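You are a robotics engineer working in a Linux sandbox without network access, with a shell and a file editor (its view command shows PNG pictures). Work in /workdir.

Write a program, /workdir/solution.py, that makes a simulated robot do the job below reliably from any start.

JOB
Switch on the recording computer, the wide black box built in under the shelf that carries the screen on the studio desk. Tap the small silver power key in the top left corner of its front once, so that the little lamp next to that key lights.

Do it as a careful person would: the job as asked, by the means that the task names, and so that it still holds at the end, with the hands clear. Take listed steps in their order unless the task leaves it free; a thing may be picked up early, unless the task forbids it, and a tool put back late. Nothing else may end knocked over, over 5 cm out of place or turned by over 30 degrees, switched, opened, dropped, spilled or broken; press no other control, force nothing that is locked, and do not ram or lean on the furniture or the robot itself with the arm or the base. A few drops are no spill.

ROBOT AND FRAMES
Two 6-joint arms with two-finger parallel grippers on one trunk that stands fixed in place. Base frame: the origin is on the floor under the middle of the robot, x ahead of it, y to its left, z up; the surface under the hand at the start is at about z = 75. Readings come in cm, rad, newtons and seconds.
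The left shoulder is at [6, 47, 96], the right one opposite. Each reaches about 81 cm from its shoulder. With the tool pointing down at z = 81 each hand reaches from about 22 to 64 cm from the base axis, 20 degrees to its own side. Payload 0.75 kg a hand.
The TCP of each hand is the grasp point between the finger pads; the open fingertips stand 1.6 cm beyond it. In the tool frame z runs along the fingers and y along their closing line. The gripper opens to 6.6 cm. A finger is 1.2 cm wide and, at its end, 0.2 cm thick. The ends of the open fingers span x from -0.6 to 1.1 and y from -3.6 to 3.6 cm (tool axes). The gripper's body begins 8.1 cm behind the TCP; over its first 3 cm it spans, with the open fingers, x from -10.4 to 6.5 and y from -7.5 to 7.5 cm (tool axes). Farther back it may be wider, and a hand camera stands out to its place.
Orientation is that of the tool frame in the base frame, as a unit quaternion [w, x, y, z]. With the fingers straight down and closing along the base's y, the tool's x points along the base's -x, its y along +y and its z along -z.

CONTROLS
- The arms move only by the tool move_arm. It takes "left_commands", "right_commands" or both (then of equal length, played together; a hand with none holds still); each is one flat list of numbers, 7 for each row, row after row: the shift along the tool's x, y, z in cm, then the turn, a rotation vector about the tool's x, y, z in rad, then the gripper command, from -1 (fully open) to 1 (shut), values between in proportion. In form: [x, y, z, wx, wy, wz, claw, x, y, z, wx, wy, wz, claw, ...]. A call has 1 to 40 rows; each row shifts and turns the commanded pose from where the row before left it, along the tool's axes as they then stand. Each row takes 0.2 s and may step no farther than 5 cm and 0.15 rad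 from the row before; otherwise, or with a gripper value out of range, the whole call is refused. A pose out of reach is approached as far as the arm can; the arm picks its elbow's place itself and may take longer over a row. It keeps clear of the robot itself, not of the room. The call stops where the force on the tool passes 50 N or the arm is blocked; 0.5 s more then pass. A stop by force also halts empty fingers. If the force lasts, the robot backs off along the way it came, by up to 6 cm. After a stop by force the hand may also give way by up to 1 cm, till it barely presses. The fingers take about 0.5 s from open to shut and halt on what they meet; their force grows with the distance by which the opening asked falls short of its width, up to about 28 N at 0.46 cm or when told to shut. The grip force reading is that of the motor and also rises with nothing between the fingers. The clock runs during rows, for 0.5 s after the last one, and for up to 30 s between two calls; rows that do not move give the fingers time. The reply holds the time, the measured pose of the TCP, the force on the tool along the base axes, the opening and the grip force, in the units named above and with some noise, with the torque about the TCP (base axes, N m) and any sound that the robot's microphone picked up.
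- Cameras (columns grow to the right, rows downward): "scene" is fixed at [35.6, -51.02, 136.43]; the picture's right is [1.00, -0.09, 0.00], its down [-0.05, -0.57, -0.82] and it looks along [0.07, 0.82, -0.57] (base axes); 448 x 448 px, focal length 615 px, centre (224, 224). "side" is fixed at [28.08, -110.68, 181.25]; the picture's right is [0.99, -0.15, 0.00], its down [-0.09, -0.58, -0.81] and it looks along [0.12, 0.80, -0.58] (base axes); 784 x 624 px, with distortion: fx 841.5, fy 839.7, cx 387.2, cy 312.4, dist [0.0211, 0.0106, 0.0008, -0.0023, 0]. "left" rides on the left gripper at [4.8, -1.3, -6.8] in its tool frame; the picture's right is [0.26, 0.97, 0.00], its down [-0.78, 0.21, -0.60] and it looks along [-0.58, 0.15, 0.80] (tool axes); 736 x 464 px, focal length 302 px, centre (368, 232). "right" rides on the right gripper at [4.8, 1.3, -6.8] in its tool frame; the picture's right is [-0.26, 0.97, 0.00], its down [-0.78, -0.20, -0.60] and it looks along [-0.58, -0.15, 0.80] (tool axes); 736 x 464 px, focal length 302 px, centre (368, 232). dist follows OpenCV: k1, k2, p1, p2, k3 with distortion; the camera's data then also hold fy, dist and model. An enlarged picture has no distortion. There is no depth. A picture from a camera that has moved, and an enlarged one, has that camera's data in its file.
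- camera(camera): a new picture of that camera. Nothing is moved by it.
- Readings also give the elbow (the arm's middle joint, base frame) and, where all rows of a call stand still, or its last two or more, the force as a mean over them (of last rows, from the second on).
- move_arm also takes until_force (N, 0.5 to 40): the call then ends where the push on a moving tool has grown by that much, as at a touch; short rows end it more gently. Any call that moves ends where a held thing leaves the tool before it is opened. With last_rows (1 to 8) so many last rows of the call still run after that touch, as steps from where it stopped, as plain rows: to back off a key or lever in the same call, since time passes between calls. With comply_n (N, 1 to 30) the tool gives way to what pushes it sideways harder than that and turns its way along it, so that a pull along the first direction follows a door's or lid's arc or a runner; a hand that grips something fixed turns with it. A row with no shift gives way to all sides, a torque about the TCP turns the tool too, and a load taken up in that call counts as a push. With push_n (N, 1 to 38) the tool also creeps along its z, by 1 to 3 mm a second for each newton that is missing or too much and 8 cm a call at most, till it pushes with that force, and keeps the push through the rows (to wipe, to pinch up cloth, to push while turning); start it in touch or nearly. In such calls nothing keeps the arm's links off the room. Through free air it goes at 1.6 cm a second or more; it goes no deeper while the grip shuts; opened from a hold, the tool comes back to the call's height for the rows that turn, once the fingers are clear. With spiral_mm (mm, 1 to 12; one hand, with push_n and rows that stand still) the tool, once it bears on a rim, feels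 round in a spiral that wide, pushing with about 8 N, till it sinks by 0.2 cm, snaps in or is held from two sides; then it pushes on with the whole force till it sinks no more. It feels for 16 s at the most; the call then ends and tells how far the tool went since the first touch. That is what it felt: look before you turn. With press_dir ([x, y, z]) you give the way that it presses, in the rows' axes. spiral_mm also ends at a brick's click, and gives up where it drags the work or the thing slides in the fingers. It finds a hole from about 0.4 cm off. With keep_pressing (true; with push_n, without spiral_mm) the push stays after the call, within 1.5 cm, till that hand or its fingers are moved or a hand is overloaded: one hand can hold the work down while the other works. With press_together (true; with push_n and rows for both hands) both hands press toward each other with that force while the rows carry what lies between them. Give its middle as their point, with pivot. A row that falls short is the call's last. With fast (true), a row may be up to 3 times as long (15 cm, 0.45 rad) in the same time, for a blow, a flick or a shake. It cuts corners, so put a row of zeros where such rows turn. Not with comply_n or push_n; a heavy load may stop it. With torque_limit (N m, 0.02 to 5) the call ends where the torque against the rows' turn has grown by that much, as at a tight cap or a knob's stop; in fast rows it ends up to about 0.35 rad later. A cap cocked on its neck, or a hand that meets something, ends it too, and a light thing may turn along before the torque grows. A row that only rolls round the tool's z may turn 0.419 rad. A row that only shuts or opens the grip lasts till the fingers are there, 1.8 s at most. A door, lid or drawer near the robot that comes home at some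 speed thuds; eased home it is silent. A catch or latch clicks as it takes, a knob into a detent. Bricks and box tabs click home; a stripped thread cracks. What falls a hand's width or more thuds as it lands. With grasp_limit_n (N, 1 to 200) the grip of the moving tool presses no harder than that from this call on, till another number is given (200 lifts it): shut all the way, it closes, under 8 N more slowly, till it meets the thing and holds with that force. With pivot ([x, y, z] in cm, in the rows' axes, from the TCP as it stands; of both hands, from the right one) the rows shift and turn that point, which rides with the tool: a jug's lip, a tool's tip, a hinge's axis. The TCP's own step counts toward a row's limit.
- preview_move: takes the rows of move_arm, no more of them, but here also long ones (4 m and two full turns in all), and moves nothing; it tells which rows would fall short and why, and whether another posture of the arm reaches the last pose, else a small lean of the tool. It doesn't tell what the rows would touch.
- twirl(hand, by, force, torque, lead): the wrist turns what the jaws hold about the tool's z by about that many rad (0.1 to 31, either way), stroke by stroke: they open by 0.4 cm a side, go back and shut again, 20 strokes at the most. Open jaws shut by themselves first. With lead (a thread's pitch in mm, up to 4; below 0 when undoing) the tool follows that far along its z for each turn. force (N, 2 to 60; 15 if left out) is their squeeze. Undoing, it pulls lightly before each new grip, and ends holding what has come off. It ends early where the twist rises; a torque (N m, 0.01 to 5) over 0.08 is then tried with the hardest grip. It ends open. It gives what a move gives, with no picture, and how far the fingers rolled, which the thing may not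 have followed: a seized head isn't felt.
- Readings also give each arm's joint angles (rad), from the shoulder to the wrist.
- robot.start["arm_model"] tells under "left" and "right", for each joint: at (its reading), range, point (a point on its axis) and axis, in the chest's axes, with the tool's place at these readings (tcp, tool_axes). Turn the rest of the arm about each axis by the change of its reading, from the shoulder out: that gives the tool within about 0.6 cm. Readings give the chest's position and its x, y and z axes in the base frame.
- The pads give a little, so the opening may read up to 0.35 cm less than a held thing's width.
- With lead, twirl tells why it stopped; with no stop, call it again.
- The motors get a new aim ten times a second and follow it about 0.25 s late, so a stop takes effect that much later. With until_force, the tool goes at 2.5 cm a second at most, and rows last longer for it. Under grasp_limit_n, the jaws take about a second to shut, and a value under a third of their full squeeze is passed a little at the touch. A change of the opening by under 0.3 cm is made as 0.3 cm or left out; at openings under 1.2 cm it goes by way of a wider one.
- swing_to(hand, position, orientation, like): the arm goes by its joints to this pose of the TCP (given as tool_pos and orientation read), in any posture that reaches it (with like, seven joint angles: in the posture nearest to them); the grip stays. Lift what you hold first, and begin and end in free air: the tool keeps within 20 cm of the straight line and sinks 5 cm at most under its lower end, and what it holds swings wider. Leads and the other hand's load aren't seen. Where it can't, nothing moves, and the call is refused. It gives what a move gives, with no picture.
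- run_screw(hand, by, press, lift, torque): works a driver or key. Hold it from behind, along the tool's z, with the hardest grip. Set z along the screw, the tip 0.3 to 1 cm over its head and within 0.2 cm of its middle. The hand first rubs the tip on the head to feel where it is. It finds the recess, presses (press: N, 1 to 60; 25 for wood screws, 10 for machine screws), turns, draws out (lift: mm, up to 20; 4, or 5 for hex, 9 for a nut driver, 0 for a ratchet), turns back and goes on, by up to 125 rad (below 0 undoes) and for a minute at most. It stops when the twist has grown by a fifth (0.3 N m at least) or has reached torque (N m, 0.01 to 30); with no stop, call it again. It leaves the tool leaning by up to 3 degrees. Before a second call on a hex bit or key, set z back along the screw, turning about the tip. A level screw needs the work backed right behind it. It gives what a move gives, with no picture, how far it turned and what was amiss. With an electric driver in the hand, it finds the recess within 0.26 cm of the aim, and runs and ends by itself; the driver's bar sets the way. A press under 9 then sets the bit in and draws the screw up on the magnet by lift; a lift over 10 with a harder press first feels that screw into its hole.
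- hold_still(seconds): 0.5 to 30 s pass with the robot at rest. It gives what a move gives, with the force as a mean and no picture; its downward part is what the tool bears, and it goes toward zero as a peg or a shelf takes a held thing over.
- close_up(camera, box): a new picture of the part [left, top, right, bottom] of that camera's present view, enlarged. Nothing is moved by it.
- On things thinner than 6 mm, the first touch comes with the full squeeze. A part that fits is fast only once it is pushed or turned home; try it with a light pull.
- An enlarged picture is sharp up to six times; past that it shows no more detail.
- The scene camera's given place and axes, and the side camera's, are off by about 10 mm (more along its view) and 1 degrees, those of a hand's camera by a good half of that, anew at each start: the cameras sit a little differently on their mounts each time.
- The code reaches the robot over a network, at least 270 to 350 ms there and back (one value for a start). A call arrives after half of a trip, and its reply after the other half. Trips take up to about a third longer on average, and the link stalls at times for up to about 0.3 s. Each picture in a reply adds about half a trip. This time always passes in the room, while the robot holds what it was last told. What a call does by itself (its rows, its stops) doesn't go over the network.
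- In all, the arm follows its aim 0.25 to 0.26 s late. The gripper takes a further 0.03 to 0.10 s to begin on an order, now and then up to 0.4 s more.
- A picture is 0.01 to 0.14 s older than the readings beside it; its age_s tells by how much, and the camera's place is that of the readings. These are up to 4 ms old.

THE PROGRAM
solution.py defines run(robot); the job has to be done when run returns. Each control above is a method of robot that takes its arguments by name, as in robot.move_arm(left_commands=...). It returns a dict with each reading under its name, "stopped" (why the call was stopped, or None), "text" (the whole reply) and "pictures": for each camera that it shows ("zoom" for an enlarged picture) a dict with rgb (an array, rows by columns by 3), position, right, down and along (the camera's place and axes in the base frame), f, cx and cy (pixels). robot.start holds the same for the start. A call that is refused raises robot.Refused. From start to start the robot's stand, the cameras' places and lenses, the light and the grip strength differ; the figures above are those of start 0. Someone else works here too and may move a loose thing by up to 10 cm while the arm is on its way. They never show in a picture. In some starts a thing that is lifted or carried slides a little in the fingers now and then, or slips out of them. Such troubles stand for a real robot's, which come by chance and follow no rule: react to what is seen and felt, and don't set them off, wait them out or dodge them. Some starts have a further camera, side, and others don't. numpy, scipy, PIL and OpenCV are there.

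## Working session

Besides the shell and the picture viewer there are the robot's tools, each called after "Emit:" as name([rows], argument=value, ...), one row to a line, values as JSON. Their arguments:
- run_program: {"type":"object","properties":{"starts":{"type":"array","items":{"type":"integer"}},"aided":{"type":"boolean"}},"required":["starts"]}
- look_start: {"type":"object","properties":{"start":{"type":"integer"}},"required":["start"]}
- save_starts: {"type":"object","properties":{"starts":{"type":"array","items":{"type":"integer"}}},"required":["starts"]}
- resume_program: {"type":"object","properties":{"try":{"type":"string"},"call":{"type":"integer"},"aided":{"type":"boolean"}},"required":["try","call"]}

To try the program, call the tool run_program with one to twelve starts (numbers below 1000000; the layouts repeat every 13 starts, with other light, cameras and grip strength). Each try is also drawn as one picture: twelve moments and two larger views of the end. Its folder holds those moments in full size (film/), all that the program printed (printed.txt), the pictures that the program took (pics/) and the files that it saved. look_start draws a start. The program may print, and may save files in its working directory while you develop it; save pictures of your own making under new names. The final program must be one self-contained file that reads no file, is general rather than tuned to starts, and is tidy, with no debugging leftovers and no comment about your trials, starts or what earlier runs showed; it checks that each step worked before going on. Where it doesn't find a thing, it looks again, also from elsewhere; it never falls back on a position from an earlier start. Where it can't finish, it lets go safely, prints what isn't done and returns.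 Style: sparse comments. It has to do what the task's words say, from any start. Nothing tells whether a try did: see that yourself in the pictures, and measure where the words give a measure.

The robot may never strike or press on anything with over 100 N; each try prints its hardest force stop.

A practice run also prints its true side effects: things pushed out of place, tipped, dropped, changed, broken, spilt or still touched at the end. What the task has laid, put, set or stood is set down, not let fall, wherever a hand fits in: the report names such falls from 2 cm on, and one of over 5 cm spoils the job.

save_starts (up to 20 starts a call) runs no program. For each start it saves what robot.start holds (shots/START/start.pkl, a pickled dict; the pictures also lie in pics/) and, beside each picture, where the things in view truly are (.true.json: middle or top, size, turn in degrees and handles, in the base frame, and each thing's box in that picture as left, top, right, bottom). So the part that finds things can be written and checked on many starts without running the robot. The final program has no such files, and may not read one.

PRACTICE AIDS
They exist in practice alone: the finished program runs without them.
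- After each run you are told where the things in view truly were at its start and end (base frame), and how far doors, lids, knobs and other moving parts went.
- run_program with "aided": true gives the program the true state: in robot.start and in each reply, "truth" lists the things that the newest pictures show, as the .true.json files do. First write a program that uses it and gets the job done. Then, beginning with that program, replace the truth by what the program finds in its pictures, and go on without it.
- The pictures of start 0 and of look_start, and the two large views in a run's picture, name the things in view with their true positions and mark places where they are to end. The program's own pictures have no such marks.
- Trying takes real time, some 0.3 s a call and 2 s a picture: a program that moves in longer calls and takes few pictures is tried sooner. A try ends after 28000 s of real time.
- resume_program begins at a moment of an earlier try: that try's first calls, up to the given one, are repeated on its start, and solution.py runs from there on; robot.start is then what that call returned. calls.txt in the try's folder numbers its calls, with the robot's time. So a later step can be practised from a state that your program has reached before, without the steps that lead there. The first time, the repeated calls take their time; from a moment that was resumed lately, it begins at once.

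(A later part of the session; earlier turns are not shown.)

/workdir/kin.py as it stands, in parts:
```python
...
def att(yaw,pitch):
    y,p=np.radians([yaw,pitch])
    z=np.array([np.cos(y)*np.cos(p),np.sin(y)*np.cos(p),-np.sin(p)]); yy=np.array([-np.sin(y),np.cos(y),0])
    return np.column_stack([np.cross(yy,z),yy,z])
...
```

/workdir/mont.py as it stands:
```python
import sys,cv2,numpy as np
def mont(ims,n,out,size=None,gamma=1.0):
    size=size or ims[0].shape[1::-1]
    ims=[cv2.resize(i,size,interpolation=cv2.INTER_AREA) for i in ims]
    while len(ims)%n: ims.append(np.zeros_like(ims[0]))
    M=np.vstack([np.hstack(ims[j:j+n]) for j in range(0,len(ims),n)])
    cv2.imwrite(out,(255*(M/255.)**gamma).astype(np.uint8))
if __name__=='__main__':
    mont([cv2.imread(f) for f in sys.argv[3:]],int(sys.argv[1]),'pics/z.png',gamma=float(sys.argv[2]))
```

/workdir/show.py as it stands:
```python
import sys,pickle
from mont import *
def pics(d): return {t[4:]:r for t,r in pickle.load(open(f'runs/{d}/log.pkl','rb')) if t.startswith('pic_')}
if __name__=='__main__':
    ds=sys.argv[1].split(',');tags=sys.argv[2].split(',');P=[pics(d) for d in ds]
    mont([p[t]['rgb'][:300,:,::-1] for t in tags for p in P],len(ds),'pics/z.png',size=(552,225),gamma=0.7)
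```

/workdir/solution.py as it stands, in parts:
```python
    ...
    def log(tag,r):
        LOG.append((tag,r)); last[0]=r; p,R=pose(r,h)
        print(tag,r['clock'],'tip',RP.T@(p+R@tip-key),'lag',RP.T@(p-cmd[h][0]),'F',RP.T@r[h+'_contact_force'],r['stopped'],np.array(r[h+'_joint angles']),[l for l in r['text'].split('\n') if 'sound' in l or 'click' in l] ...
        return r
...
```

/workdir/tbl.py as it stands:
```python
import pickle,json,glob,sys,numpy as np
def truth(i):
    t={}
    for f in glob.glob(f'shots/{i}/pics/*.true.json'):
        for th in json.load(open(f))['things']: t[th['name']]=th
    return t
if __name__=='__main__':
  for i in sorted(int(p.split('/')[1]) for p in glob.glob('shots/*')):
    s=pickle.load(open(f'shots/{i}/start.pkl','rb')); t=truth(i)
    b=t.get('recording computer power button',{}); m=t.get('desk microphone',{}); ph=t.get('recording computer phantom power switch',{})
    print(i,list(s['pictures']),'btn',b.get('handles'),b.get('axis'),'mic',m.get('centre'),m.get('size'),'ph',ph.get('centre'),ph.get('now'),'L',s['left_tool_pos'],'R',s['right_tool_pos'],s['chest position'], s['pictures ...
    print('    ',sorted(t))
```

```bash
cd /workdir; cat > vis.py <<'E'
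"""Switch on the recording computer by tapping its power key with the shut fingers.

Lengths are in cm. The front frame has its origin on the key's face, x into the box,
y to the left and z up.
"""
from collections import namedtuple

import cv2
import numpy as np
from scipy.optimize import least_squares
from scipy.spatial.transform import Rotation

PLATE = 0.7
# Small marks on the computer's front: their middle in the front frame, width and height.
MARKS = {
    "key": ((0.05, 0.0, 0.0), (1.8, 1.3)),
    "key label": ((PLATE, 0.1, -1.2), (2.0, 0.5)),
    "lamp": ((0.55, -2.95, 0.3), (0.65, 0.65)),
    "upper screw": ((PLATE, 3.0, 2.9), (0.5, 0.5)),
    "lower screw": ((PLATE, 3.0, -8.0), (0.5, 0.5)),
    "switch label": ((PLATE, -7.95, -2.9), (0.85, 0.5)),
    "switch lamp": ((0.55, -10.45, -4.0), (0.65, 0.65)),
    "gain label": ((PLATE, -16.0, -2.45), (1.8, 0.4)),
    "monitor label": ((PLATE, -23.5, -2.45), (1.8, 0.4)),
    "phones label": ((PLATE, -31.0, -2.45), (1.8, 0.4)),
    "far screw": ((PLATE, -43.0, -8.0), (0.5, 0.5)),
}
FINGER_CORNER = np.array([0.85, 0.0, 1.6])
TIP = np.array([0.15, 0.0, 1.6])


class Frame(namedtuple("Frame", "origin axes")):
    def out(self, points):
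        return np.asarray(points, float) @ self.axes.T + self.origin

    def into(self, points):
        return (np.asarray(points, float) - self.origin) @ self.axes

    @property
    def yaw(self):
        return np.degrees(np.arctan2(self.axes[1, 0], self.axes[0, 0]))


class View(namedtuple("View", "rgb frame f centre")):
    def project(self, points):
        local = self.frame.into(points)
        return local[..., :2] / np.maximum(local[..., 2:], 1e-3) * self.f + self.centre

    def flatten(self, points):
        """The picture's colours at a grid of points, and which of them are in the picture."""
        pixels = self.project(points)
        inside = ((pixels >= 0) & (pixels <= np.array(self.rgb.shape[1::-1]) - 1)).all(-1)
        return sample(self.rgb, pixels), inside


def turn(vector):
    return Rotation.from_rotvec(vector).as_matrix()


def upright(origin, yaw):
    return Frame(np.asarray(origin, float), turn([0, 0, np.radians(yaw)]))


def grid(xs, ys, zs):
    return np.stack(np.meshgrid(xs, ys, zs, indexing="ij"), -1).squeeze()


def blur(image, sigma):
    return cv2.GaussianBlur(image, (0, 0), sigma)


def log_light(image):
    return np.log(image.astype(np.float32) + 12)


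def sample(image, pixels):
    pixels = np.clip(pixels, -1, 2000).astype(np.float32)
    return cv2.remap(image, pixels, None, cv2.INTER_LINEAR, borderMode=cv2.BORDER_REPLICATE)


def sketch_front(step):
    """A rough drawing of the front as seen from above, and the place of its first pixel."""
    points = grid(0, np.arange(-36, 6, step), np.arange(-12, 3, step))
    y, z = points[..., 1], points[..., 2]
    light = (z < -9.3) | (y > 4.8)
    light |= (abs(y) < 0.9) & (abs(z + 0.5) < 0.9)
    light |= (abs(y + 8) < 0.5) & (abs(z + 5.5) < 2)
    for knob in (-16, -23.5, -31):
        light |= np.hypot((y - knob) / 1.3, (z + 4.9) / 1.8) < 1
    return blur(light.astype(np.float32), 1), points[0, 0]


def search_front(view):
    """The upright front frame whose drawing matches the view best, and how well it does."""
    step = 0.3
    sketch, corner = sketch_front(step)
    light = view._replace(rgb=blur(log_light(view.rgb.mean(2)), 0.8))
    ys, zs = np.arange(-70, 45, step), np.arange(68, 93, step) - view.frame.origin[2]

    def match(distance, yaw):
        ahead = upright(view.frame.origin, yaw)
        flat, inside = light.flatten(ahead.out(grid(distance, ys, zs)))
        flat[~inside] = flat[inside].mean() if inside.any() else 0
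        scores = cv2.matchTemplate(flat, sketch, cv2.TM_CCOEFF_NORMED)
        i, j = np.unravel_index(scores.argmax(), scores.shape)
        return scores[i, j], distance, yaw, ahead.out([distance - PLATE, ys[i], zs[j]] - corner)

    def best(distances, yaws):
        return max((match(d, a) for d in distances for a in yaws), key=lambda m: m[0])

    _, distance, yaw, _ = best(np.arange(20, 56, 2), np.arange(-20, 21, 5))
    score, _, yaw, key = best(distance + np.arange(-2, 2.1, 0.5), yaw + np.arange(-4.5, 5, 1.5))
    return upright(key, yaw), score


def find_spots(view, front):
    """What stands out on the plate: rows of y, z, width and height."""
    step = 0.05
    ys, zs = np.arange(-47, 8, step), np.arange(-12, 7, step)
    flat, inside = view.flatten(front.out(grid(PLATE, ys, zs)))
    light = flat.max(2)
    contrast = blur(log_light(light), 0.8) - log_light(cv2.medianBlur(light, 61))
    rim = cv2.dilate((~inside).astype(np.uint8), np.ones((5, 5))) > 0
    spots = []
    for level in (0.25, 0.4, 0.6, 0.9):
        mask = cv2.morphologyEx((contrast > level).astype(np.uint8), cv2.MORPH_CLOSE, np.ones((5, 1)))
        count, labels, boxes, _ = cv2.connectedComponentsWithStats(mask)
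        for z, y, height, width, area in boxes[np.setdiff1d(np.arange(1, count), labels[rim])]:
            if area > max(20, 0.4 * width * height):
                spots.append([y + (width - 1) / 2, z + (height - 1) / 2, width, height])
    return np.reshape(spots, (-1, 4)) * step + [ys[0], zs[0], 0, 0]


def match_marks(view, front, reach, slack):
    """Pixels of the marks, under the shift of up to reach that explains most of them."""
    spots = find_spots(view, front)
    eye = front.into(view.frame.origin)
    options = {}
    for name, (place, size) in MARKS.items():
        expected = (eye + (place - eye) * (PLATE - eye[0]) / (place[0] - eye[0]))[1:]
        pixel = np.linalg.norm(place - eye) / view.f
        misfit = (abs(spots[:, 2:] - size) / (0.08 + 0.12 * np.array(size) + 1.5 * pixel)).max(1)
        shifts = spots[:, :2] - expected
        fits = (misfit < 1) & (np.linalg.norm(shifts, axis=1) < reach)
        if fits.any():
            options[name] = shifts[fits], misfit[fits], spots[fits, :2]
    best, most = {}, 0
    for shift in [shift for shifts, _, _ in options.values() for shift in shifts]:
        found, score = {}, 0
        for name, (shifts, misfit, places) in options.items():
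            cost = (np.linalg.norm(shifts - shift, axis=1) / slack) ** 2 + 0.4 * misfit
            if cost.min() < 1:
                found[name] = places[cost.argmin()]
                score += 1.5 - cost.min()
        if score > most:
            best, most = found, score
    return {name: view.project(front.out([PLATE, *place])) for name, place in best.items()}


def fit_front(view, guess, play):
    """Fit the front frame to the marks in view; play is the doubt in its axes, in degrees."""
    def moved(x):
        return Frame(guess.origin + x[:3], turn(x[3:]) @ guess.axes)

    def errors(x, found):
        return view.project(moved(x).out([MARKS[name][0] for name in found])) - list(found.values())

    def residuals(x, found):
        return np.r_[errors(x, found).ravel() / 0.6, x[:3] / 3, x[3:] / np.radians(play)]

    x = np.zeros(6)
    for reach, slack in ((3.5, 0.9), (1.0, 0.6), (0.5, 0.4)):
        found = match_marks(view, moved(x), reach, slack)
        if len(found) < 2:
            return guess, {}
        x = least_squares(residuals, x, loss="soft_l1", args=(found,)).x
    good = np.linalg.norm(errors(x, found), axis=1) < 1.8
    return moved(x), {name: found[name] for name, ok in zip(found, good) if ok}


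def finger_outline(width):
    """Points on the fingers' edges in the tool frame, and the edges' directions there."""
    points, directions = [], []
    for side in (-1, 1):
        corner = FINGER_CORNER + [0, side * (width / 2 - 0.05), 0]
        edges = [(corner + [0, side * 0.08, 0], [0.56, side * 1.07, -2.6], 14)]
        if width > 1:
            edges += [(corner, [-1.04, 0, 0], 6), (corner - [1.04, 0, 0], [-0.24, 0, -2.6], 12)]
        for start, run, count in edges:
            points += list(start + np.outer((np.arange(count) + 0.7) / (count + 0.4), run))
            directions += [run] * count
    return np.array(points), np.array(directions)


def fit_mount(shots):
    """The camera's true frame on the hand, and the share of the fingers' outline that agrees.

    shots holds (view, opening) pairs whose views carry the nominal frame in tool axes.
    """
    nominal = shots[0][0].frame
    outlines = [(view, blur(log_light(view.rgb), 1), *finger_outline(width)) for view, width in shots]

    def moved(x):
        return Frame(nominal.origin + x[:3], nominal.axes @ turn(x[3:]))

    def trace(view, points, directions):
        pixels = view.project(points)
        along = view.project(points + 0.01 * directions) - pixels
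        return pixels, along[..., ::-1] * [1, -1] / np.linalg.norm(along, axis=-1, keepdims=True)

    def step_across(light, pixels, across):
        return np.linalg.norm(sample(light, pixels + across) - sample(light, pixels - across), axis=-1)

    def support(shifts):
        total = 0
        for view, light, points, directions in outlines:
            pixels, normals = trace(view, points - shifts[:, None], directions)
            total += np.tanh(step_across(light, pixels, 2.5 * normals) / 0.4).sum(1)
        return total

    def residuals(x, edges):
        gaps = [((view._replace(frame=moved(x)).project(points) - seen) * normals).sum(1)
                for view, points, seen, normals in edges]
        return np.concatenate(gaps + [x[3:] / 0.015])

    sideways = np.arange(-2, 2.01, 0.1)
    shifts = grid(sideways, sideways, np.arange(-2.7, 2.71, 0.3)).reshape(-1, 3) @ nominal.axes.T
    scores = np.concatenate([support(part) for part in np.array_split(shifts, 20)])
    x = np.r_[shifts[scores.argmax()], 0, 0, 0]
    for span in (6, 4, 3):
        offsets = np.arange(-span, span + 0.1, 0.25)[:, None]
        edges = []
        for view, light, points, directions in outlines:
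            pixels, normals = trace(view._replace(frame=moved(x)), points, directions)
            steps = step_across(light, pixels[:, None] + offsets * normals[:, None], normals[:, None])
            edges.append((view, points, pixels + offsets[steps.argmax(1)] * normals, normals))
        fit = least_squares(residuals, x, loss="cauchy", f_scale=0.5, args=(edges,))
        x = fit.x
    return moved(x), np.mean(abs(fit.fun) < 1)
E
cat > off.py <<'E'
from vis import *
import pickle,time,sys
from show import pics
from tbl import truth
np.set_printoptions(precision=2,suppress=True,linewidth=200)
def view(p): return View(p['rgb'],Frame(np.array(p['position']),Rotation.from_matrix(np.column_stack([p['right'],p['down'],p['along']])).as_matrix()),p['f'],np.array([p['cx']-.5,p['cy']-.5]))
def tview(p):
    v=view(p);t=Frame(*p['pose']);return v._replace(frame=Frame(t.into(v.frame.origin),t.axes.T@v.frame.axes))
def cview(p,m):
    t=Frame(*p['pose']);return view(p)._replace(frame=Frame(t.out(m.origin),t.axes@m.axes))
def tf(i):
    b=truth(i%13)['recording computer power button'];return upright(b['handles'][0],np.degrees(np.arctan2(b['axis'][1],b['axis'][0])))
if __name__=='__main__':
  OBS=[]
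  for i in (2,3,4):
    P=pics(f'003_start{i}');T=tf(i)
    t0=time.time();m,q=fit_mount([(tview(P[k]),P[k]['width']) for k in ('open','shut')]);print(i,m.origin,q,time.time()-t0)
    fr=T;play=4
    for k in list(P)[2:]:
        v=cview(P[k],m);fr,f=fit_front(v,fr,play);play=1;tip=Frame(*P[k]['pose']).out(TIP);OBS.append((v._replace(rgb=None),fr,f))
        print(' ',k,'vis',fr.into(tip),'vis-read',fr.into(tip)-T.into(tip),'rot',np.degrees(Rotation.from_matrix(T.axes.T@fr.axes).as_rotvec()),''.join('x' if n in f else '.' for n in MARKS))
  pickle.dump(OBS,open('obs.pkl','wb'))
  L=pickle.load(open('runs/002_start0/log.pkl','rb'));c=[r['pictures']['right'] for t,r in L if t=='cam']
  for i,p in [(0,c[4])]+[(i,pickle.load(open(f'shots/{i}/start.pkl','rb'))['pictures']['right']) for i in (2,4,6)]:
    t0=time.time();v=view(p);fr,s=search_front(v);T=tf(i);f2,f=fit_front(v,fr,4)
    print(i,s,T.into(fr.origin),fr.yaw-T.yaw,T.into(f2.origin),''.join('x' if n in f else '.' for n in MARKS),time.time()-t0)
E
python3 off.py
```

```text
2 [ 4.26  1.64 -7.06] 0.8947368421052632 0.463716983795166
  survey vis [-18.23  -6.44   7.78] vis-read [ 0.91 -1.29 -0.33] rot [ 0.17 -0.67  4.03] xxxxxxxxx..
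  d13 vis [-11.83  -3.9    2.93] vis-read [ 0.7  -1.05 -0.91] rot [-0.14 -1.96  2.82] xxxxxxxx...
  d9 vis [-8.17 -3.05  1.47] vis-read [ 0.71 -1.07 -0.94] rot [-0.02 -2.14  2.47] xxx.xxx....
  d6 vis [-5.33 -2.52  0.54] vis-read [ 0.76 -1.07 -0.74] rot [-0.46 -2.58  2.48] xx...xx....
  d4 vis [-3.54 -2.02 -0.25] vis-read [ 0.77 -1.03 -0.82] rot [-0.01 -2.65  2.82] .x...xx....
  d2.5 vis [-2.23 -1.94 -0.99] vis-read [ 0.74 -1.1  -0.88] rot [-0.01 -2.65  2.82] ...........
  touch vis [-0.12 -3.87 -2.55] vis-read [ 0.46 -3.56 -1.42] rot [-2.78 -2.79  2.9 ] .x....x....
  after vis [-5.99 -2.34  0.68] vis-read [ 0.74 -1.06 -0.74] rot [ 0.05 -2.5   2.79] .x..xxx....
  after2 vis [-13.16  -4.11   4.38] vis-read [ 0.59 -1.12 -0.89] rot [ 0.04 -2.25  2.91] xxxxxxxx...
3 [ 4.6  -1.09 -7.42] 0.9263157894736842 0.3728024959564209
  survey vis [-19.74  -2.91   5.7 ] vis-read [-0.45 -0.19 -0.25] rot [ 3.22 -1.27 -3.  ] xxx.xxxxx..
  d13 vis [-12.93  -1.14   3.41] vis-read [-0.4  -0.2  -0.43] rot [ 3.34 -0.94 -3.4 ] xxx.xx.....
  d9 vis [-9.36 -0.6   1.62] vis-read [-0.44 -0.18 -0.45] rot [ 3.48 -0.89 -3.92] xxx.xx.....
  d6 vis [-6.54 -0.25  0.39] vis-read [-0.46 -0.09 -0.45] rot [ 3.58 -0.58 -3.84] xxx.xx.....
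  d4 vis [-4.76 -0.06 -0.28] vis-read [-0.46  0.05 -0.46] rot [ 3.72 -0.24 -3.28] xxx.xx.....
  d2.5 vis [-3.31  0.11 -0.85] vis-read [-0.43  0.08 -0.39] rot [ 3.71 -0.46 -3.47] .xx.xx.....
  touch vis [ 0.24  0.39 -1.84] vis-read [-0.45  0.14 -0.3 ] rot [ 3.61 -0.44 -3.45] ....xx.....
  after vis [-7.1  -0.18  0.11] vis-read [-0.5   0.   -0.44] rot [ 3.37 -0.47 -3.82] xxx.xx.....
  after2 vis [-14.55  -1.14   3.41] vis-read [-0.64 -0.33 -0.68] rot [ 3.37 -0.33 -4.14] xxxxxx.....
4 [ 5.72  0.85 -7.35] 0.9157894736842105 0.3414294719696045
  survey vis [-20.64  -4.93   5.74] vis-read [-1.57  0.55 -0.12] rot [-1.71 -0.2  -1.82] xxxxxxxx...
  d13 vis [-14.2   -2.22   2.64] vis-read [-1.67  0.42 -0.73] rot [-0.56 -0.98 -2.2 ] xxxxxxx....
  d9 vis [-10.59  -1.72   1.17] vis-read [-1.87  0.27 -0.84] rot [-0.66 -0.1  -3.11] xxx.xxx....
  d6 vis [-7.68 -0.97  0.24] vis-read [-1.74  0.44 -0.67] rot [-0.5  -0.42 -2.96] xxx.xxx....
  d4 vis [-5.79 -0.48 -0.57] vis-read [-1.64  0.62 -0.5 ] rot [-0.72 -0.84 -2.51] xxx.xxx....
  d2.5 vis [-4.51  0.02 -1.02] vis-read [-1.64  0.72 -0.36] rot [-0.88 -0.82 -2.33] .xx.xx.....
  touch vis [-0.17  0.64 -1.58] vis-read [-1.44  0.92  0.09] rot [-1.51 -0.79 -2.28] ....xx.....
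  after vis [-8.33 -1.38 -0.48] vis-read [-1.73  0.45 -0.57] rot [-0.49 -0.94 -2.4 ] xxx.xxx....
  after2 vis [-15.55  -3.04   2.9 ] vis-read [-1.79  0.37 -0.61] rot [-0.64 -1.32 -1.86] xxxxxxxx...
0 0.7913122 [-0.11  0.25  0.3 ] -1.3624052261117476 [ 1.39 -0.15 -0.48] ..xxx.xxxxx 0.7701921463012695
2 0.83608174 [-0.6   1.49  2.7 ] 2.1427645578842403 [0.82 1.17 1.63] .xxxxxxxxx. 0.7166402339935303
4 0.7725919 [-1.93  0.14 -0.  ] 2.5041729407093882 [ 0.53 -0.   -2.22] xxxxxxxxxx. 0.6991193294525146
6 0.73848647 [ 0.9  -7.72  1.9 ] 0.5729386976834859 [ 0.02 -6.99  2.21] .......xx.. 0.7112336158752441
```

```bash
cd /workdir; cat > body.py <<'E'
from off import *
import itertools
from mont import mont
HAND={'bar':((-2.3,0.6),(-7.5,7.5),(-10.3,-8.1)),'mid':((-3.3,3.3),(-3,3),(-14,-8.1)),'d405':((-11,-6.2),(-2.2,2.2),(-13.6,-9.6)),'stalk':((3,6.5),(-2,2),(-8.5,-6.5)),'fing':((-1.9,2.7),(-2.9,2.9),(-8.1,-4))}
SHELF=((-1.6,20),(-50,6.9),(4.6,6.6))
MIC=[(-9.5,5),(-8.1,5),(-8.1,.65),(7,.65),(7,1.05),(10,1.05),(10,1.5),(11.5,2.5),(13.5,2.9),(16,2.7),(18.4,1.5)]
def box(im,v,fr,b,col,s):
    C=list(itertools.product(*b))
    for a,c in itertools.combinations(C,2):
        if sum(x!=y for x,y in zip(a,c))==1:
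            P=v.project(fr.out(np.linspace(a,c,20)))*s+s/2; cv2.polylines(im,[np.clip(P,-9000,9000).astype(np.int32)],False,col,1)
def env(im,v,fr,s):
    box(im,v,fr,SHELF,(0,255,0),s)
    c=np.array([-9.1,7.5,0]);d=fr.into(v.frame.origin)-c;l=np.array([-d[1],d[0],0]);l/=np.linalg.norm(l)
    for sg in(-1,1): cv2.polylines(im,[(v.project(fr.out([c+sg*r*l+[0,0,z] for z,r in MIC]))*s+s/2).astype(np.int32)],False,(0,255,255),1)
if __name__=='__main__':
    out=[]
    for i,k in((4,'survey'),(2,'survey')):
        P=pics(f'003_start{i}');m,q=fit_mount([(tview(P[k]),P[k]['width']) for k in ('open','shut')]);v=cview(P[k],m);fr,f=fit_front(v,tf(i),4)
        im=cv2.resize(v.rgb[:,:,::-1],None,fx=2,fy=2);env(im,v,fr,2);out.append(im[:640,400:1250])
    for i,(x,y) in((2,(0,200)),(15,(100,100))):
        s=pickle.load(open(f'shots/{i}/start.pkl','rb'));v=view(s['pictures']['side']);q=s['right_orientation'];t=Frame(np.array(s['right_tool_pos']),Rotation.from_quat(q[1:]+q[:1]).as_matrix())
        im=cv2.resize(v.rgb[:,:,::-1],None,fx=2,fy=2)
        for n,b in HAND.items():
            if n!='fing':box(im,v,t,b,(0,255,0) if n=='bar' else (255,255,0),2)
        box(im,v,t,((-.2,.85),(-3.3,3.3),(1.6,1.61)),(0,0,255),2)
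        env(im,v,tf(i),2);out.append(im[2*y:2*y+720,2*x:2*x+956])
    mont(out,2,'pics/z.png',gamma=.7)
E
python3 body.py
```

```text
(no output)
```

View /workdir/pics/z.png

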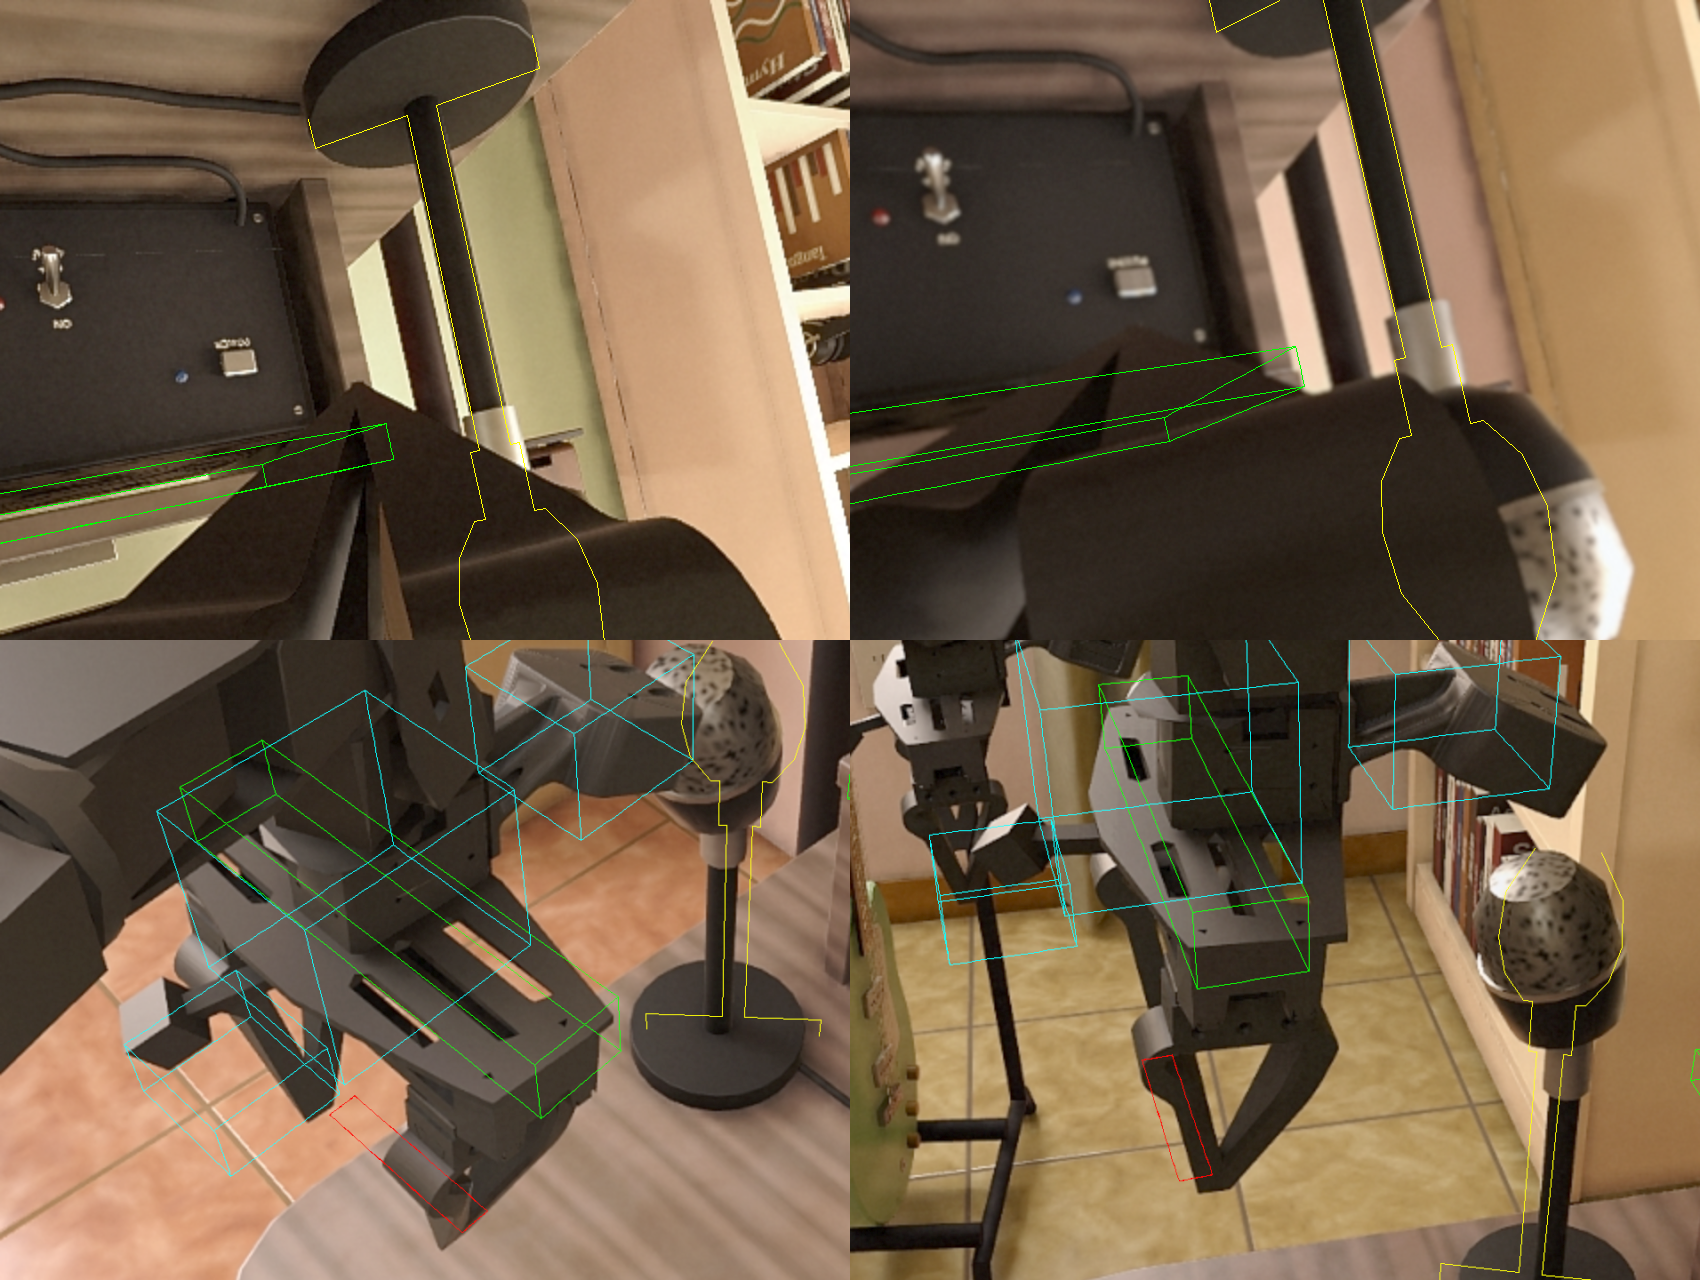

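```bash
cd /workdir; cat > clr.py <<'E'
from kin import *
HAND={'bar':((-2.6,1.6),(-7.5,7.5),(-10,-7.8)),'plate':((-3.6,3),(-4,4),(-10,-7.8)),'mid':((-3.6,2.5),(-3,3),(-22,-8.1)),'neck':((-7,-3),(-2.3,2.3),(-14,-10)),'d405':((-11.5,-6.2),(-2.3,2.3),(-13.6,-8.6)),'stalk':((3,6.8),(-2.3,2.3),(-9,-6.2)),'fing':((-2.4,2.8),(-2.9,2.9),(-8.1,-4))}
PTS={n:np.stack(np.meshgrid(*[np.linspace(*a,9) for a in b]),-1).reshape(-1,3) for n,b in HAND.items()}
MZ=np.arange(-9.5,18.5,.25);MR=np.interp(MZ,[-9.5,-8,-7.9,4.9,5,8.1,8.2,10,12.5,16,18.4],[5,5,.75,.75,1.25,1.25,2.2,3,3.5,3,1.7])
def clear(R,tip,mic=(-9.1,7.5)):
    o={}
    for n,P in PTS.items():
        Q=(P-[.15,0,1.6])@R.T+tip
        r=np.hypot(Q[:,0]-mic[0],Q[:,1]-mic[1])
        o['mic',n]=np.hypot(np.maximum(r[:,None]-MR,0),Q[:,2:]-MZ).min()
        bd=lambda lo,hi:np.linalg.norm(np.maximum(np.maximum(np.array(lo)-Q,Q-hi),0),axis=1).min()
        o['shelf',n]=min(bd([-1.6,-50,4.6],[20,7,6.6]),bd([.7,-50,-10],[20,7,5]),bd([-1.6,5,-10],[20,7,5]),bd([2.5,-50,6],[20,-4,8]))
        o['sw',n]=min(bd([-2,-8.4,-6],[1,-7.6,-4]),bd([-1.3,-17.2,-5.5],[1,-14.8,-3]),Q[:,2].min()+9)
    return {k:min((round(v,1),n) for (kk,n),v in o.items() if kk==k) for k in('mic','shelf','sw')}
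def att3(y,p,r): return att(y,p)@Ro.from_euler('z',r,degrees=True).as_matrix()
if __name__=='__main__':
  print('top dir',-att3(0,0,30)[:,0])
  for yw in (6,10,14,24,30,34,38,42):
    for pt in (15,24):
        print(yw,pt,' | '.join(f'r{r} '+' '.join(f'{v[0]}{v[1]}' for v in clear(att3(yw,pt,r),[.3,0,0]).values())+f" ({clear(att3(yw,pt,r),[-2,0,.8])['mic'][0]})" for r in (0,20,35,50,65)))
E
python3 clr.py
```

```text
top dir [-0.   -0.5   0.87]
6 15 r0 0.0bar 2.6fing 4.6stalk (1.0) | r20 0.2bar 2.8fing 4.2stalk (0.3) | r35 0.2bar 2.6fing 4.5stalk (0.7) | r50 0.9bar 2.5fing 5.0bar (0.6) | r65 0.7stalk 2.4fing 4.3bar (1.1)
6 24 r0 0.0bar 1.9fing 6.1stalk (0.2) | r20 0.0bar 2.0fing 5.7stalk (0.0) | r35 0.0bar 1.8fing 6.0stalk (0.0) | r50 0.0bar 1.6fing 6.7bar (0.0) | r65 0.7stalk 1.6fing 6.1bar (0.6)
10 15 r0 0.3bar 2.4fing 4.6stalk (1.7) | r20 0.8bar 2.8fing 4.2stalk (1.0) | r35 0.8bar 2.6fing 4.5stalk (1.4) | r50 1.3bar 2.4fing 5.0bar (1.3) | r65 1.3stalk 2.3fing 4.3bar (1.7)
10 24 r0 0.3bar 1.6fing 6.1stalk (0.9) | r20 0.2bar 2.0fing 5.7stalk (0.1) | r35 0.5bar 1.8fing 6.0stalk (0.3) | r50 0.5bar 1.6fing 6.7bar (0.3) | r65 1.3stalk 1.5fing 6.1bar (1.1)
14 15 r0 1.1bar 2.1fing 4.6stalk (2.4) | r20 1.5bar 2.7fing 4.2stalk (1.6) | r35 1.5bar 2.6fing 4.5stalk (2.0) | r50 1.8bar 2.4fing 5.0bar (1.9) | r65 1.8stalk 2.2fing 4.3bar (2.3)
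14 24 r0 0.8bar 1.4fing 5.9fing (1.3) | r20 0.8bar 1.9fing 5.7stalk (0.5) | r35 1.1bar 1.8fing 6.0stalk (0.9) | r50 1.1bar 1.5fing 6.6fing (0.8) | r65 1.8stalk 1.3fing 6.1bar (1.5)
24 15 r0 3.0bar 1.4fing 4.3fing (4.0) | r20 3.0bar 2.1fing 4.2stalk (3.1) | r35 3.4bar 2.2fing 4.5stalk (3.4) | r50 3.3bar 2.0fing 5.0bar (3.4) | r65 3.5stalk 1.7d405 4.3bar (3.7)
24 24 r0 2.4bar 0.6fing 5.1fing (2.6) | r20 2.1bar 1.3fing 5.4fing (1.9) | r35 2.4bar 1.5fing 5.9fing (2.3) | r50 2.4bar 1.3fing 5.9fing (2.2) | r65 3.3bar 0.9d405 5.5fing (2.8)
30 15 r0 4.2bar 1.0fing 3.9fing (4.9) | r20 3.9bar 1.8fing 4.2fing (4.1) | r35 4.3bar 1.9fing 4.5bar (4.3) | r50 4.2bar 1.1d405 4.5bar (4.3) | r65 4.6stalk 0.2d405 4.3bar (4.6)
30 24 r0 3.2bar 0.2fing 4.6fing (3.6) | r20 2.9bar 0.9fing 4.8fing (2.8) | r35 3.3bar 1.1fing 5.4fing (3.2) | r50 3.2bar 1.1fing 5.5bar (3.1) | r65 3.9bar 0.0d405 5.2fing (3.5)
34 15 r0 5.0bar 0.8bar 3.6fing (5.5) | r20 4.5bar 1.6fing 3.8fing (4.7) | r35 4.9bar 1.7fing 4.1bar (4.9) | r50 4.8bar 0.5d405 4.1bar (4.9) | r65 5.2bar 0.0d405 4.1bar (5.2)
34 24 r0 3.8bar 0.0fing 4.4fing (4.2) | r20 3.4bar 0.7fing 4.5fing (3.4) | r35 3.9bar 0.9fing 5.0fing (3.7) | r50 3.8bar 0.8d405 5.1bar (3.7) | r65 4.4bar 0.0d405 5.0bar (4.1)
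38 15 r0 5.7bar 0.1bar 3.4fing (6.1) | r20 5.1bar 1.4fing 3.5fing (5.3) | r35 5.5bar 1.3d405 3.7bar (5.5) | r50 5.4bar 0.0d405 3.7bar (5.5) | r65 5.8bar 0.0d405 3.7bar (5.8)
38 24 r0 4.5bar 0.0bar 4.2fing (4.9) | r20 4.0bar 0.6bar 4.1fing (4.0) | r35 4.4bar 0.7fing 4.6fing (4.3) | r50 4.3bar 0.4d405 4.7bar (4.2) | r65 4.9bar 0.0d405 4.7bar (4.6)
42 15 r0 6.4bar 0.0bar 2.9stalk (6.8) | r20 5.8bar 1.1plate 3.1fing (5.9) | r35 6.1bar 0.7d405 3.4bar (6.1) | r50 6.1bar 0.0d405 3.4bar (6.1) | r65 6.4bar 0.0d405 3.4bar (6.3)
42 24 r0 5.2bar 0.0bar 3.6stalk (5.5) | r20 4.6bar 0.2bar 3.9fing (4.6) | r35 5.0bar 0.5fing 4.3fing (4.9) | r50 4.9bar 0.1d405 4.4bar (4.8) | r65 5.4bar 0.0d405 4.4bar (5.1)
```

```bash
cd /workdir; cat > plan.py <<'E'
from vis import *
#CUT

def attitude(yaw, pitch, roll=0):
    """Tool axes for fingers turned left by yaw and down by pitch, in degrees."""
    return Rotation.from_euler("ZYZ", [yaw, 90 + pitch, roll], degrees=True).as_matrix()


def hand_points(side):
    camera_y = (0.0, 2.6) if side == "right" else (-2.6, 0.0)
    boxes = HAND_BOXES + [((3, 6.6), camera_y, (-9, -6.2))]
    return np.vstack([grid(*(np.linspace(*span, 5) for span in box)).reshape(-1, 3) for box in boxes])


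def clearance(points, microphone):
    """Least distance of points in the front frame from the furniture and the microphone."""
    gaps = [np.linalg.norm(points - np.clip(points, *np.transpose(box)), axis=1).min() for box in FURNITURE]
    heights = np.arange(MICROPHONE[0, 0], MICROPHONE[-1, 0], 0.5)
    outside = np.linalg.norm(points[:, :2] - microphone, axis=1)[:, None] - np.interp(heights, *MICROPHONE.T)
    return min(*gaps, np.hypot(np.maximum(outside, 0), points[:, 2:] - heights).min())


def spare_reach(model, chest, tip, axes):
    """How much farther the forearm could stretch, with the upper arm leaning out to its stop."""
    shoulder, elbow, wrist = (np.array(model["point"][i]) for i in (1, 3, 5))
    upper = turn(np.multiply(model["axis"][1], model["range"][1][1] - model["at"][1])) @ (elbow - shoulder)
    wanted = chest.into(tip - axes[:, 2] * (np.linalg.norm(model["tcp"] - wrist) + TIP[2])) - shoulder
    needed = np.hypot(np.hypot(*wanted[:2]) - np.hypot(*upper[:2]), wanted[2] - upper[2])
    return np.linalg.norm(wrist - elbow) - needed

#CUT
HAND_BOXES = [((-2.3, 2.8), (-2.9, 2.9), (-8.1, -4.4)), ((-2.6, 1.6), (-7.5, 7.5), (-10, -8)),
              ((-3.6, 3.0), (-4.0, 4.0), (-14, -8)), ((-11.5, -6.2), (-2.3, 2.3), (-13.6, -8.6))]
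FURNITURE = [((-1.6, 20), (-50, 7), (4.6, 6.6)), ((2.5, 20), (-50, -4), (6.6, 8)), ((-1.6, 20), (5, 7), (-10, 5)),
             ((PLATE, 20), (-50, 5), (-10, 5)), ((-3, 1), (-34, -6.5), (-7, -2.5)), ((-40, 20), (-50, 20), (-12, -8))]
MICROPHONE = np.array([(-9.5, 5), (-8, 5), (-7.9, 0.75), (4.9, 0.75), (5, 1.25), (8.1, 1.25), (8.2, 2.2), (12.5, 3.5), (18.4, 2)])
if __name__=='__main__':
    from off import *
    import itertools
    s=pickle.load(open('shots/0/start.pkl','rb'));M=s['arm_model'];ch=Frame(np.array([0,0,96.]),np.eye(3))
    A=list(itertools.product(range(0,42,2),(8,12,16,20),range(0,76,15)))
    t0=time.time()
    C={h:np.array([min(clearance((hand_points(h)-TIP-[0,0,d])@attitude(*a).T,(-9.1,7.5)) for d in(-.4,2.5)) for a in A]) for h in M};print(time.time()-t0)
    for i in range(13):
        T=tf(i);o=[]
        for h in M:
            R=np.array([spare_reach(M[h],ch,T.origin,T.axes@attitude(*a)) for a in A])
            cost=np.exp(-C[h]/.6)+np.exp(-(R-.9)/.6)+np.array(A)[:,2]*.0004
            j=cost.argmin();o+=[h,A[j],f'clear {C[h][j]:.1f} reach {R[j]:.1f} cost {cost[j]:.2f} |']
        print(i,*o)
    for h,a in(('right',(24,8,15)),('right',(34,12,30)),('left',(10,16,60)),('left',(16,8,45)),('left',(8,16,75))):
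        q=s[h+'_orientation'];v=tview(dict(s['pictures'][h],pose=(np.array(s[h+'_tool_pos']),Rotation.from_quat(q[1:]+q[:1]).as_matrix())))
        hull=cv2.convexHull(v.project([[.85,0,1.6],[2.7,2.9,-4.6],[2.7,-2.9,-4.6],[-2,3,-5],[-2,-3,-5]]).astype(np.float32))
        o=[]
        for d in(17,12,8,5,3):
            px=v.project(np.array([m[0] for m in MARKS.values()])@attitude(*a)+TIP+[0,0,d])
            o.append(''.join('o' if min(p)<8 else 'f' if cv2.pointPolygonTest(hull,tuple(p),True)>-8 else 'x' for p in px))
        print(h,a,*o)
E
python3 plan.py
```

```text
1.6844570636749268
0 left (0, 20, 75) clear 0.5 reach 2.2 cost 0.55 | right (28, 12, 30) clear 2.6 reach 3.9 cost 0.03 |
1 left (0, 20, 75) clear 0.5 reach -0.7 cost 14.72 | right (20, 8, 15) clear 2.9 reach 7.6 cost 0.01 |
2 left (0, 16, 0) clear 0.0 reach -30.1 cost 25305722974417687937024.00 | right (20, 8, 15) clear 2.9 reach 15.8 cost 0.01 |
3 left (6, 20, 75) clear 1.4 reach 2.8 cost 0.16 | right (40, 20, 30) clear 1.3 reach 0.2 cost 3.16 |
4 left (0, 8, 60) clear 1.2 reach 2.5 cost 0.24 | right (40, 20, 30) clear 1.3 reach 2.0 cost 0.29 |
5 left (10, 20, 75) clear 2.0 reach 3.4 cost 0.08 | right (34, 16, 30) clear 2.0 reach 3.4 cost 0.07 |
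6 left (0, 20, 75) clear 0.5 reach 0.9 cost 1.45 | right (22, 12, 15) clear 2.6 reach 4.1 cost 0.02 |
7 left (12, 16, 75) clear 2.3 reach 3.7 cost 0.06 | right (40, 20, 30) clear 1.3 reach 1.4 cost 0.57 |
8 left (0, 20, 75) clear 0.5 reach -1.5 cost 50.68 | right (20, 8, 15) clear 2.9 reach 7.0 cost 0.01 |
9 left (10, 20, 75) clear 2.0 reach 3.5 cost 0.08 | right (34, 16, 30) clear 2.0 reach 3.0 cost 0.08 |
10 left (2, 20, 75) clear 0.8 reach 2.0 cost 0.45 | right (20, 8, 15) clear 2.9 reach 5.3 cost 0.02 |
11 left (12, 16, 75) clear 2.3 reach 4.4 cost 0.06 | right (36, 16, 30) clear 1.8 reach 2.1 cost 0.21 |
12 left (0, 20, 75) clear 0.5 reach -1.9 cost 99.85 | right (20, 8, 15) clear 2.9 reach 6.9 cost 0.01 |
right (24, 8, 15) xxxxoxxxxoo xxxxoxxxooo xxxxoxxxooo xxxxoxxoooo xxfxoxxoooo
right (34, 12, 30) xxxxoxxxxoo xxxxoxxxxoo xxxxoxxfooo xxfxoxxxooo xxfxoxxoooo
left (10, 16, 60) xxxxoxxxfxx xxxxoxxffxo xxxxoxxfxxo xxfxofffxxo xxfxoffxxxo
left (16, 8, 45) xxxxoxxxxxo xxxxoxxxxoo xxxxoxxxooo xxxxoxxxooo xxfxoxxoooo
left (8, 16, 75) xxxxoxxffff xxxxoxxfffx xxxxofffffx xxfxofffffx xxfxoffffxx
```

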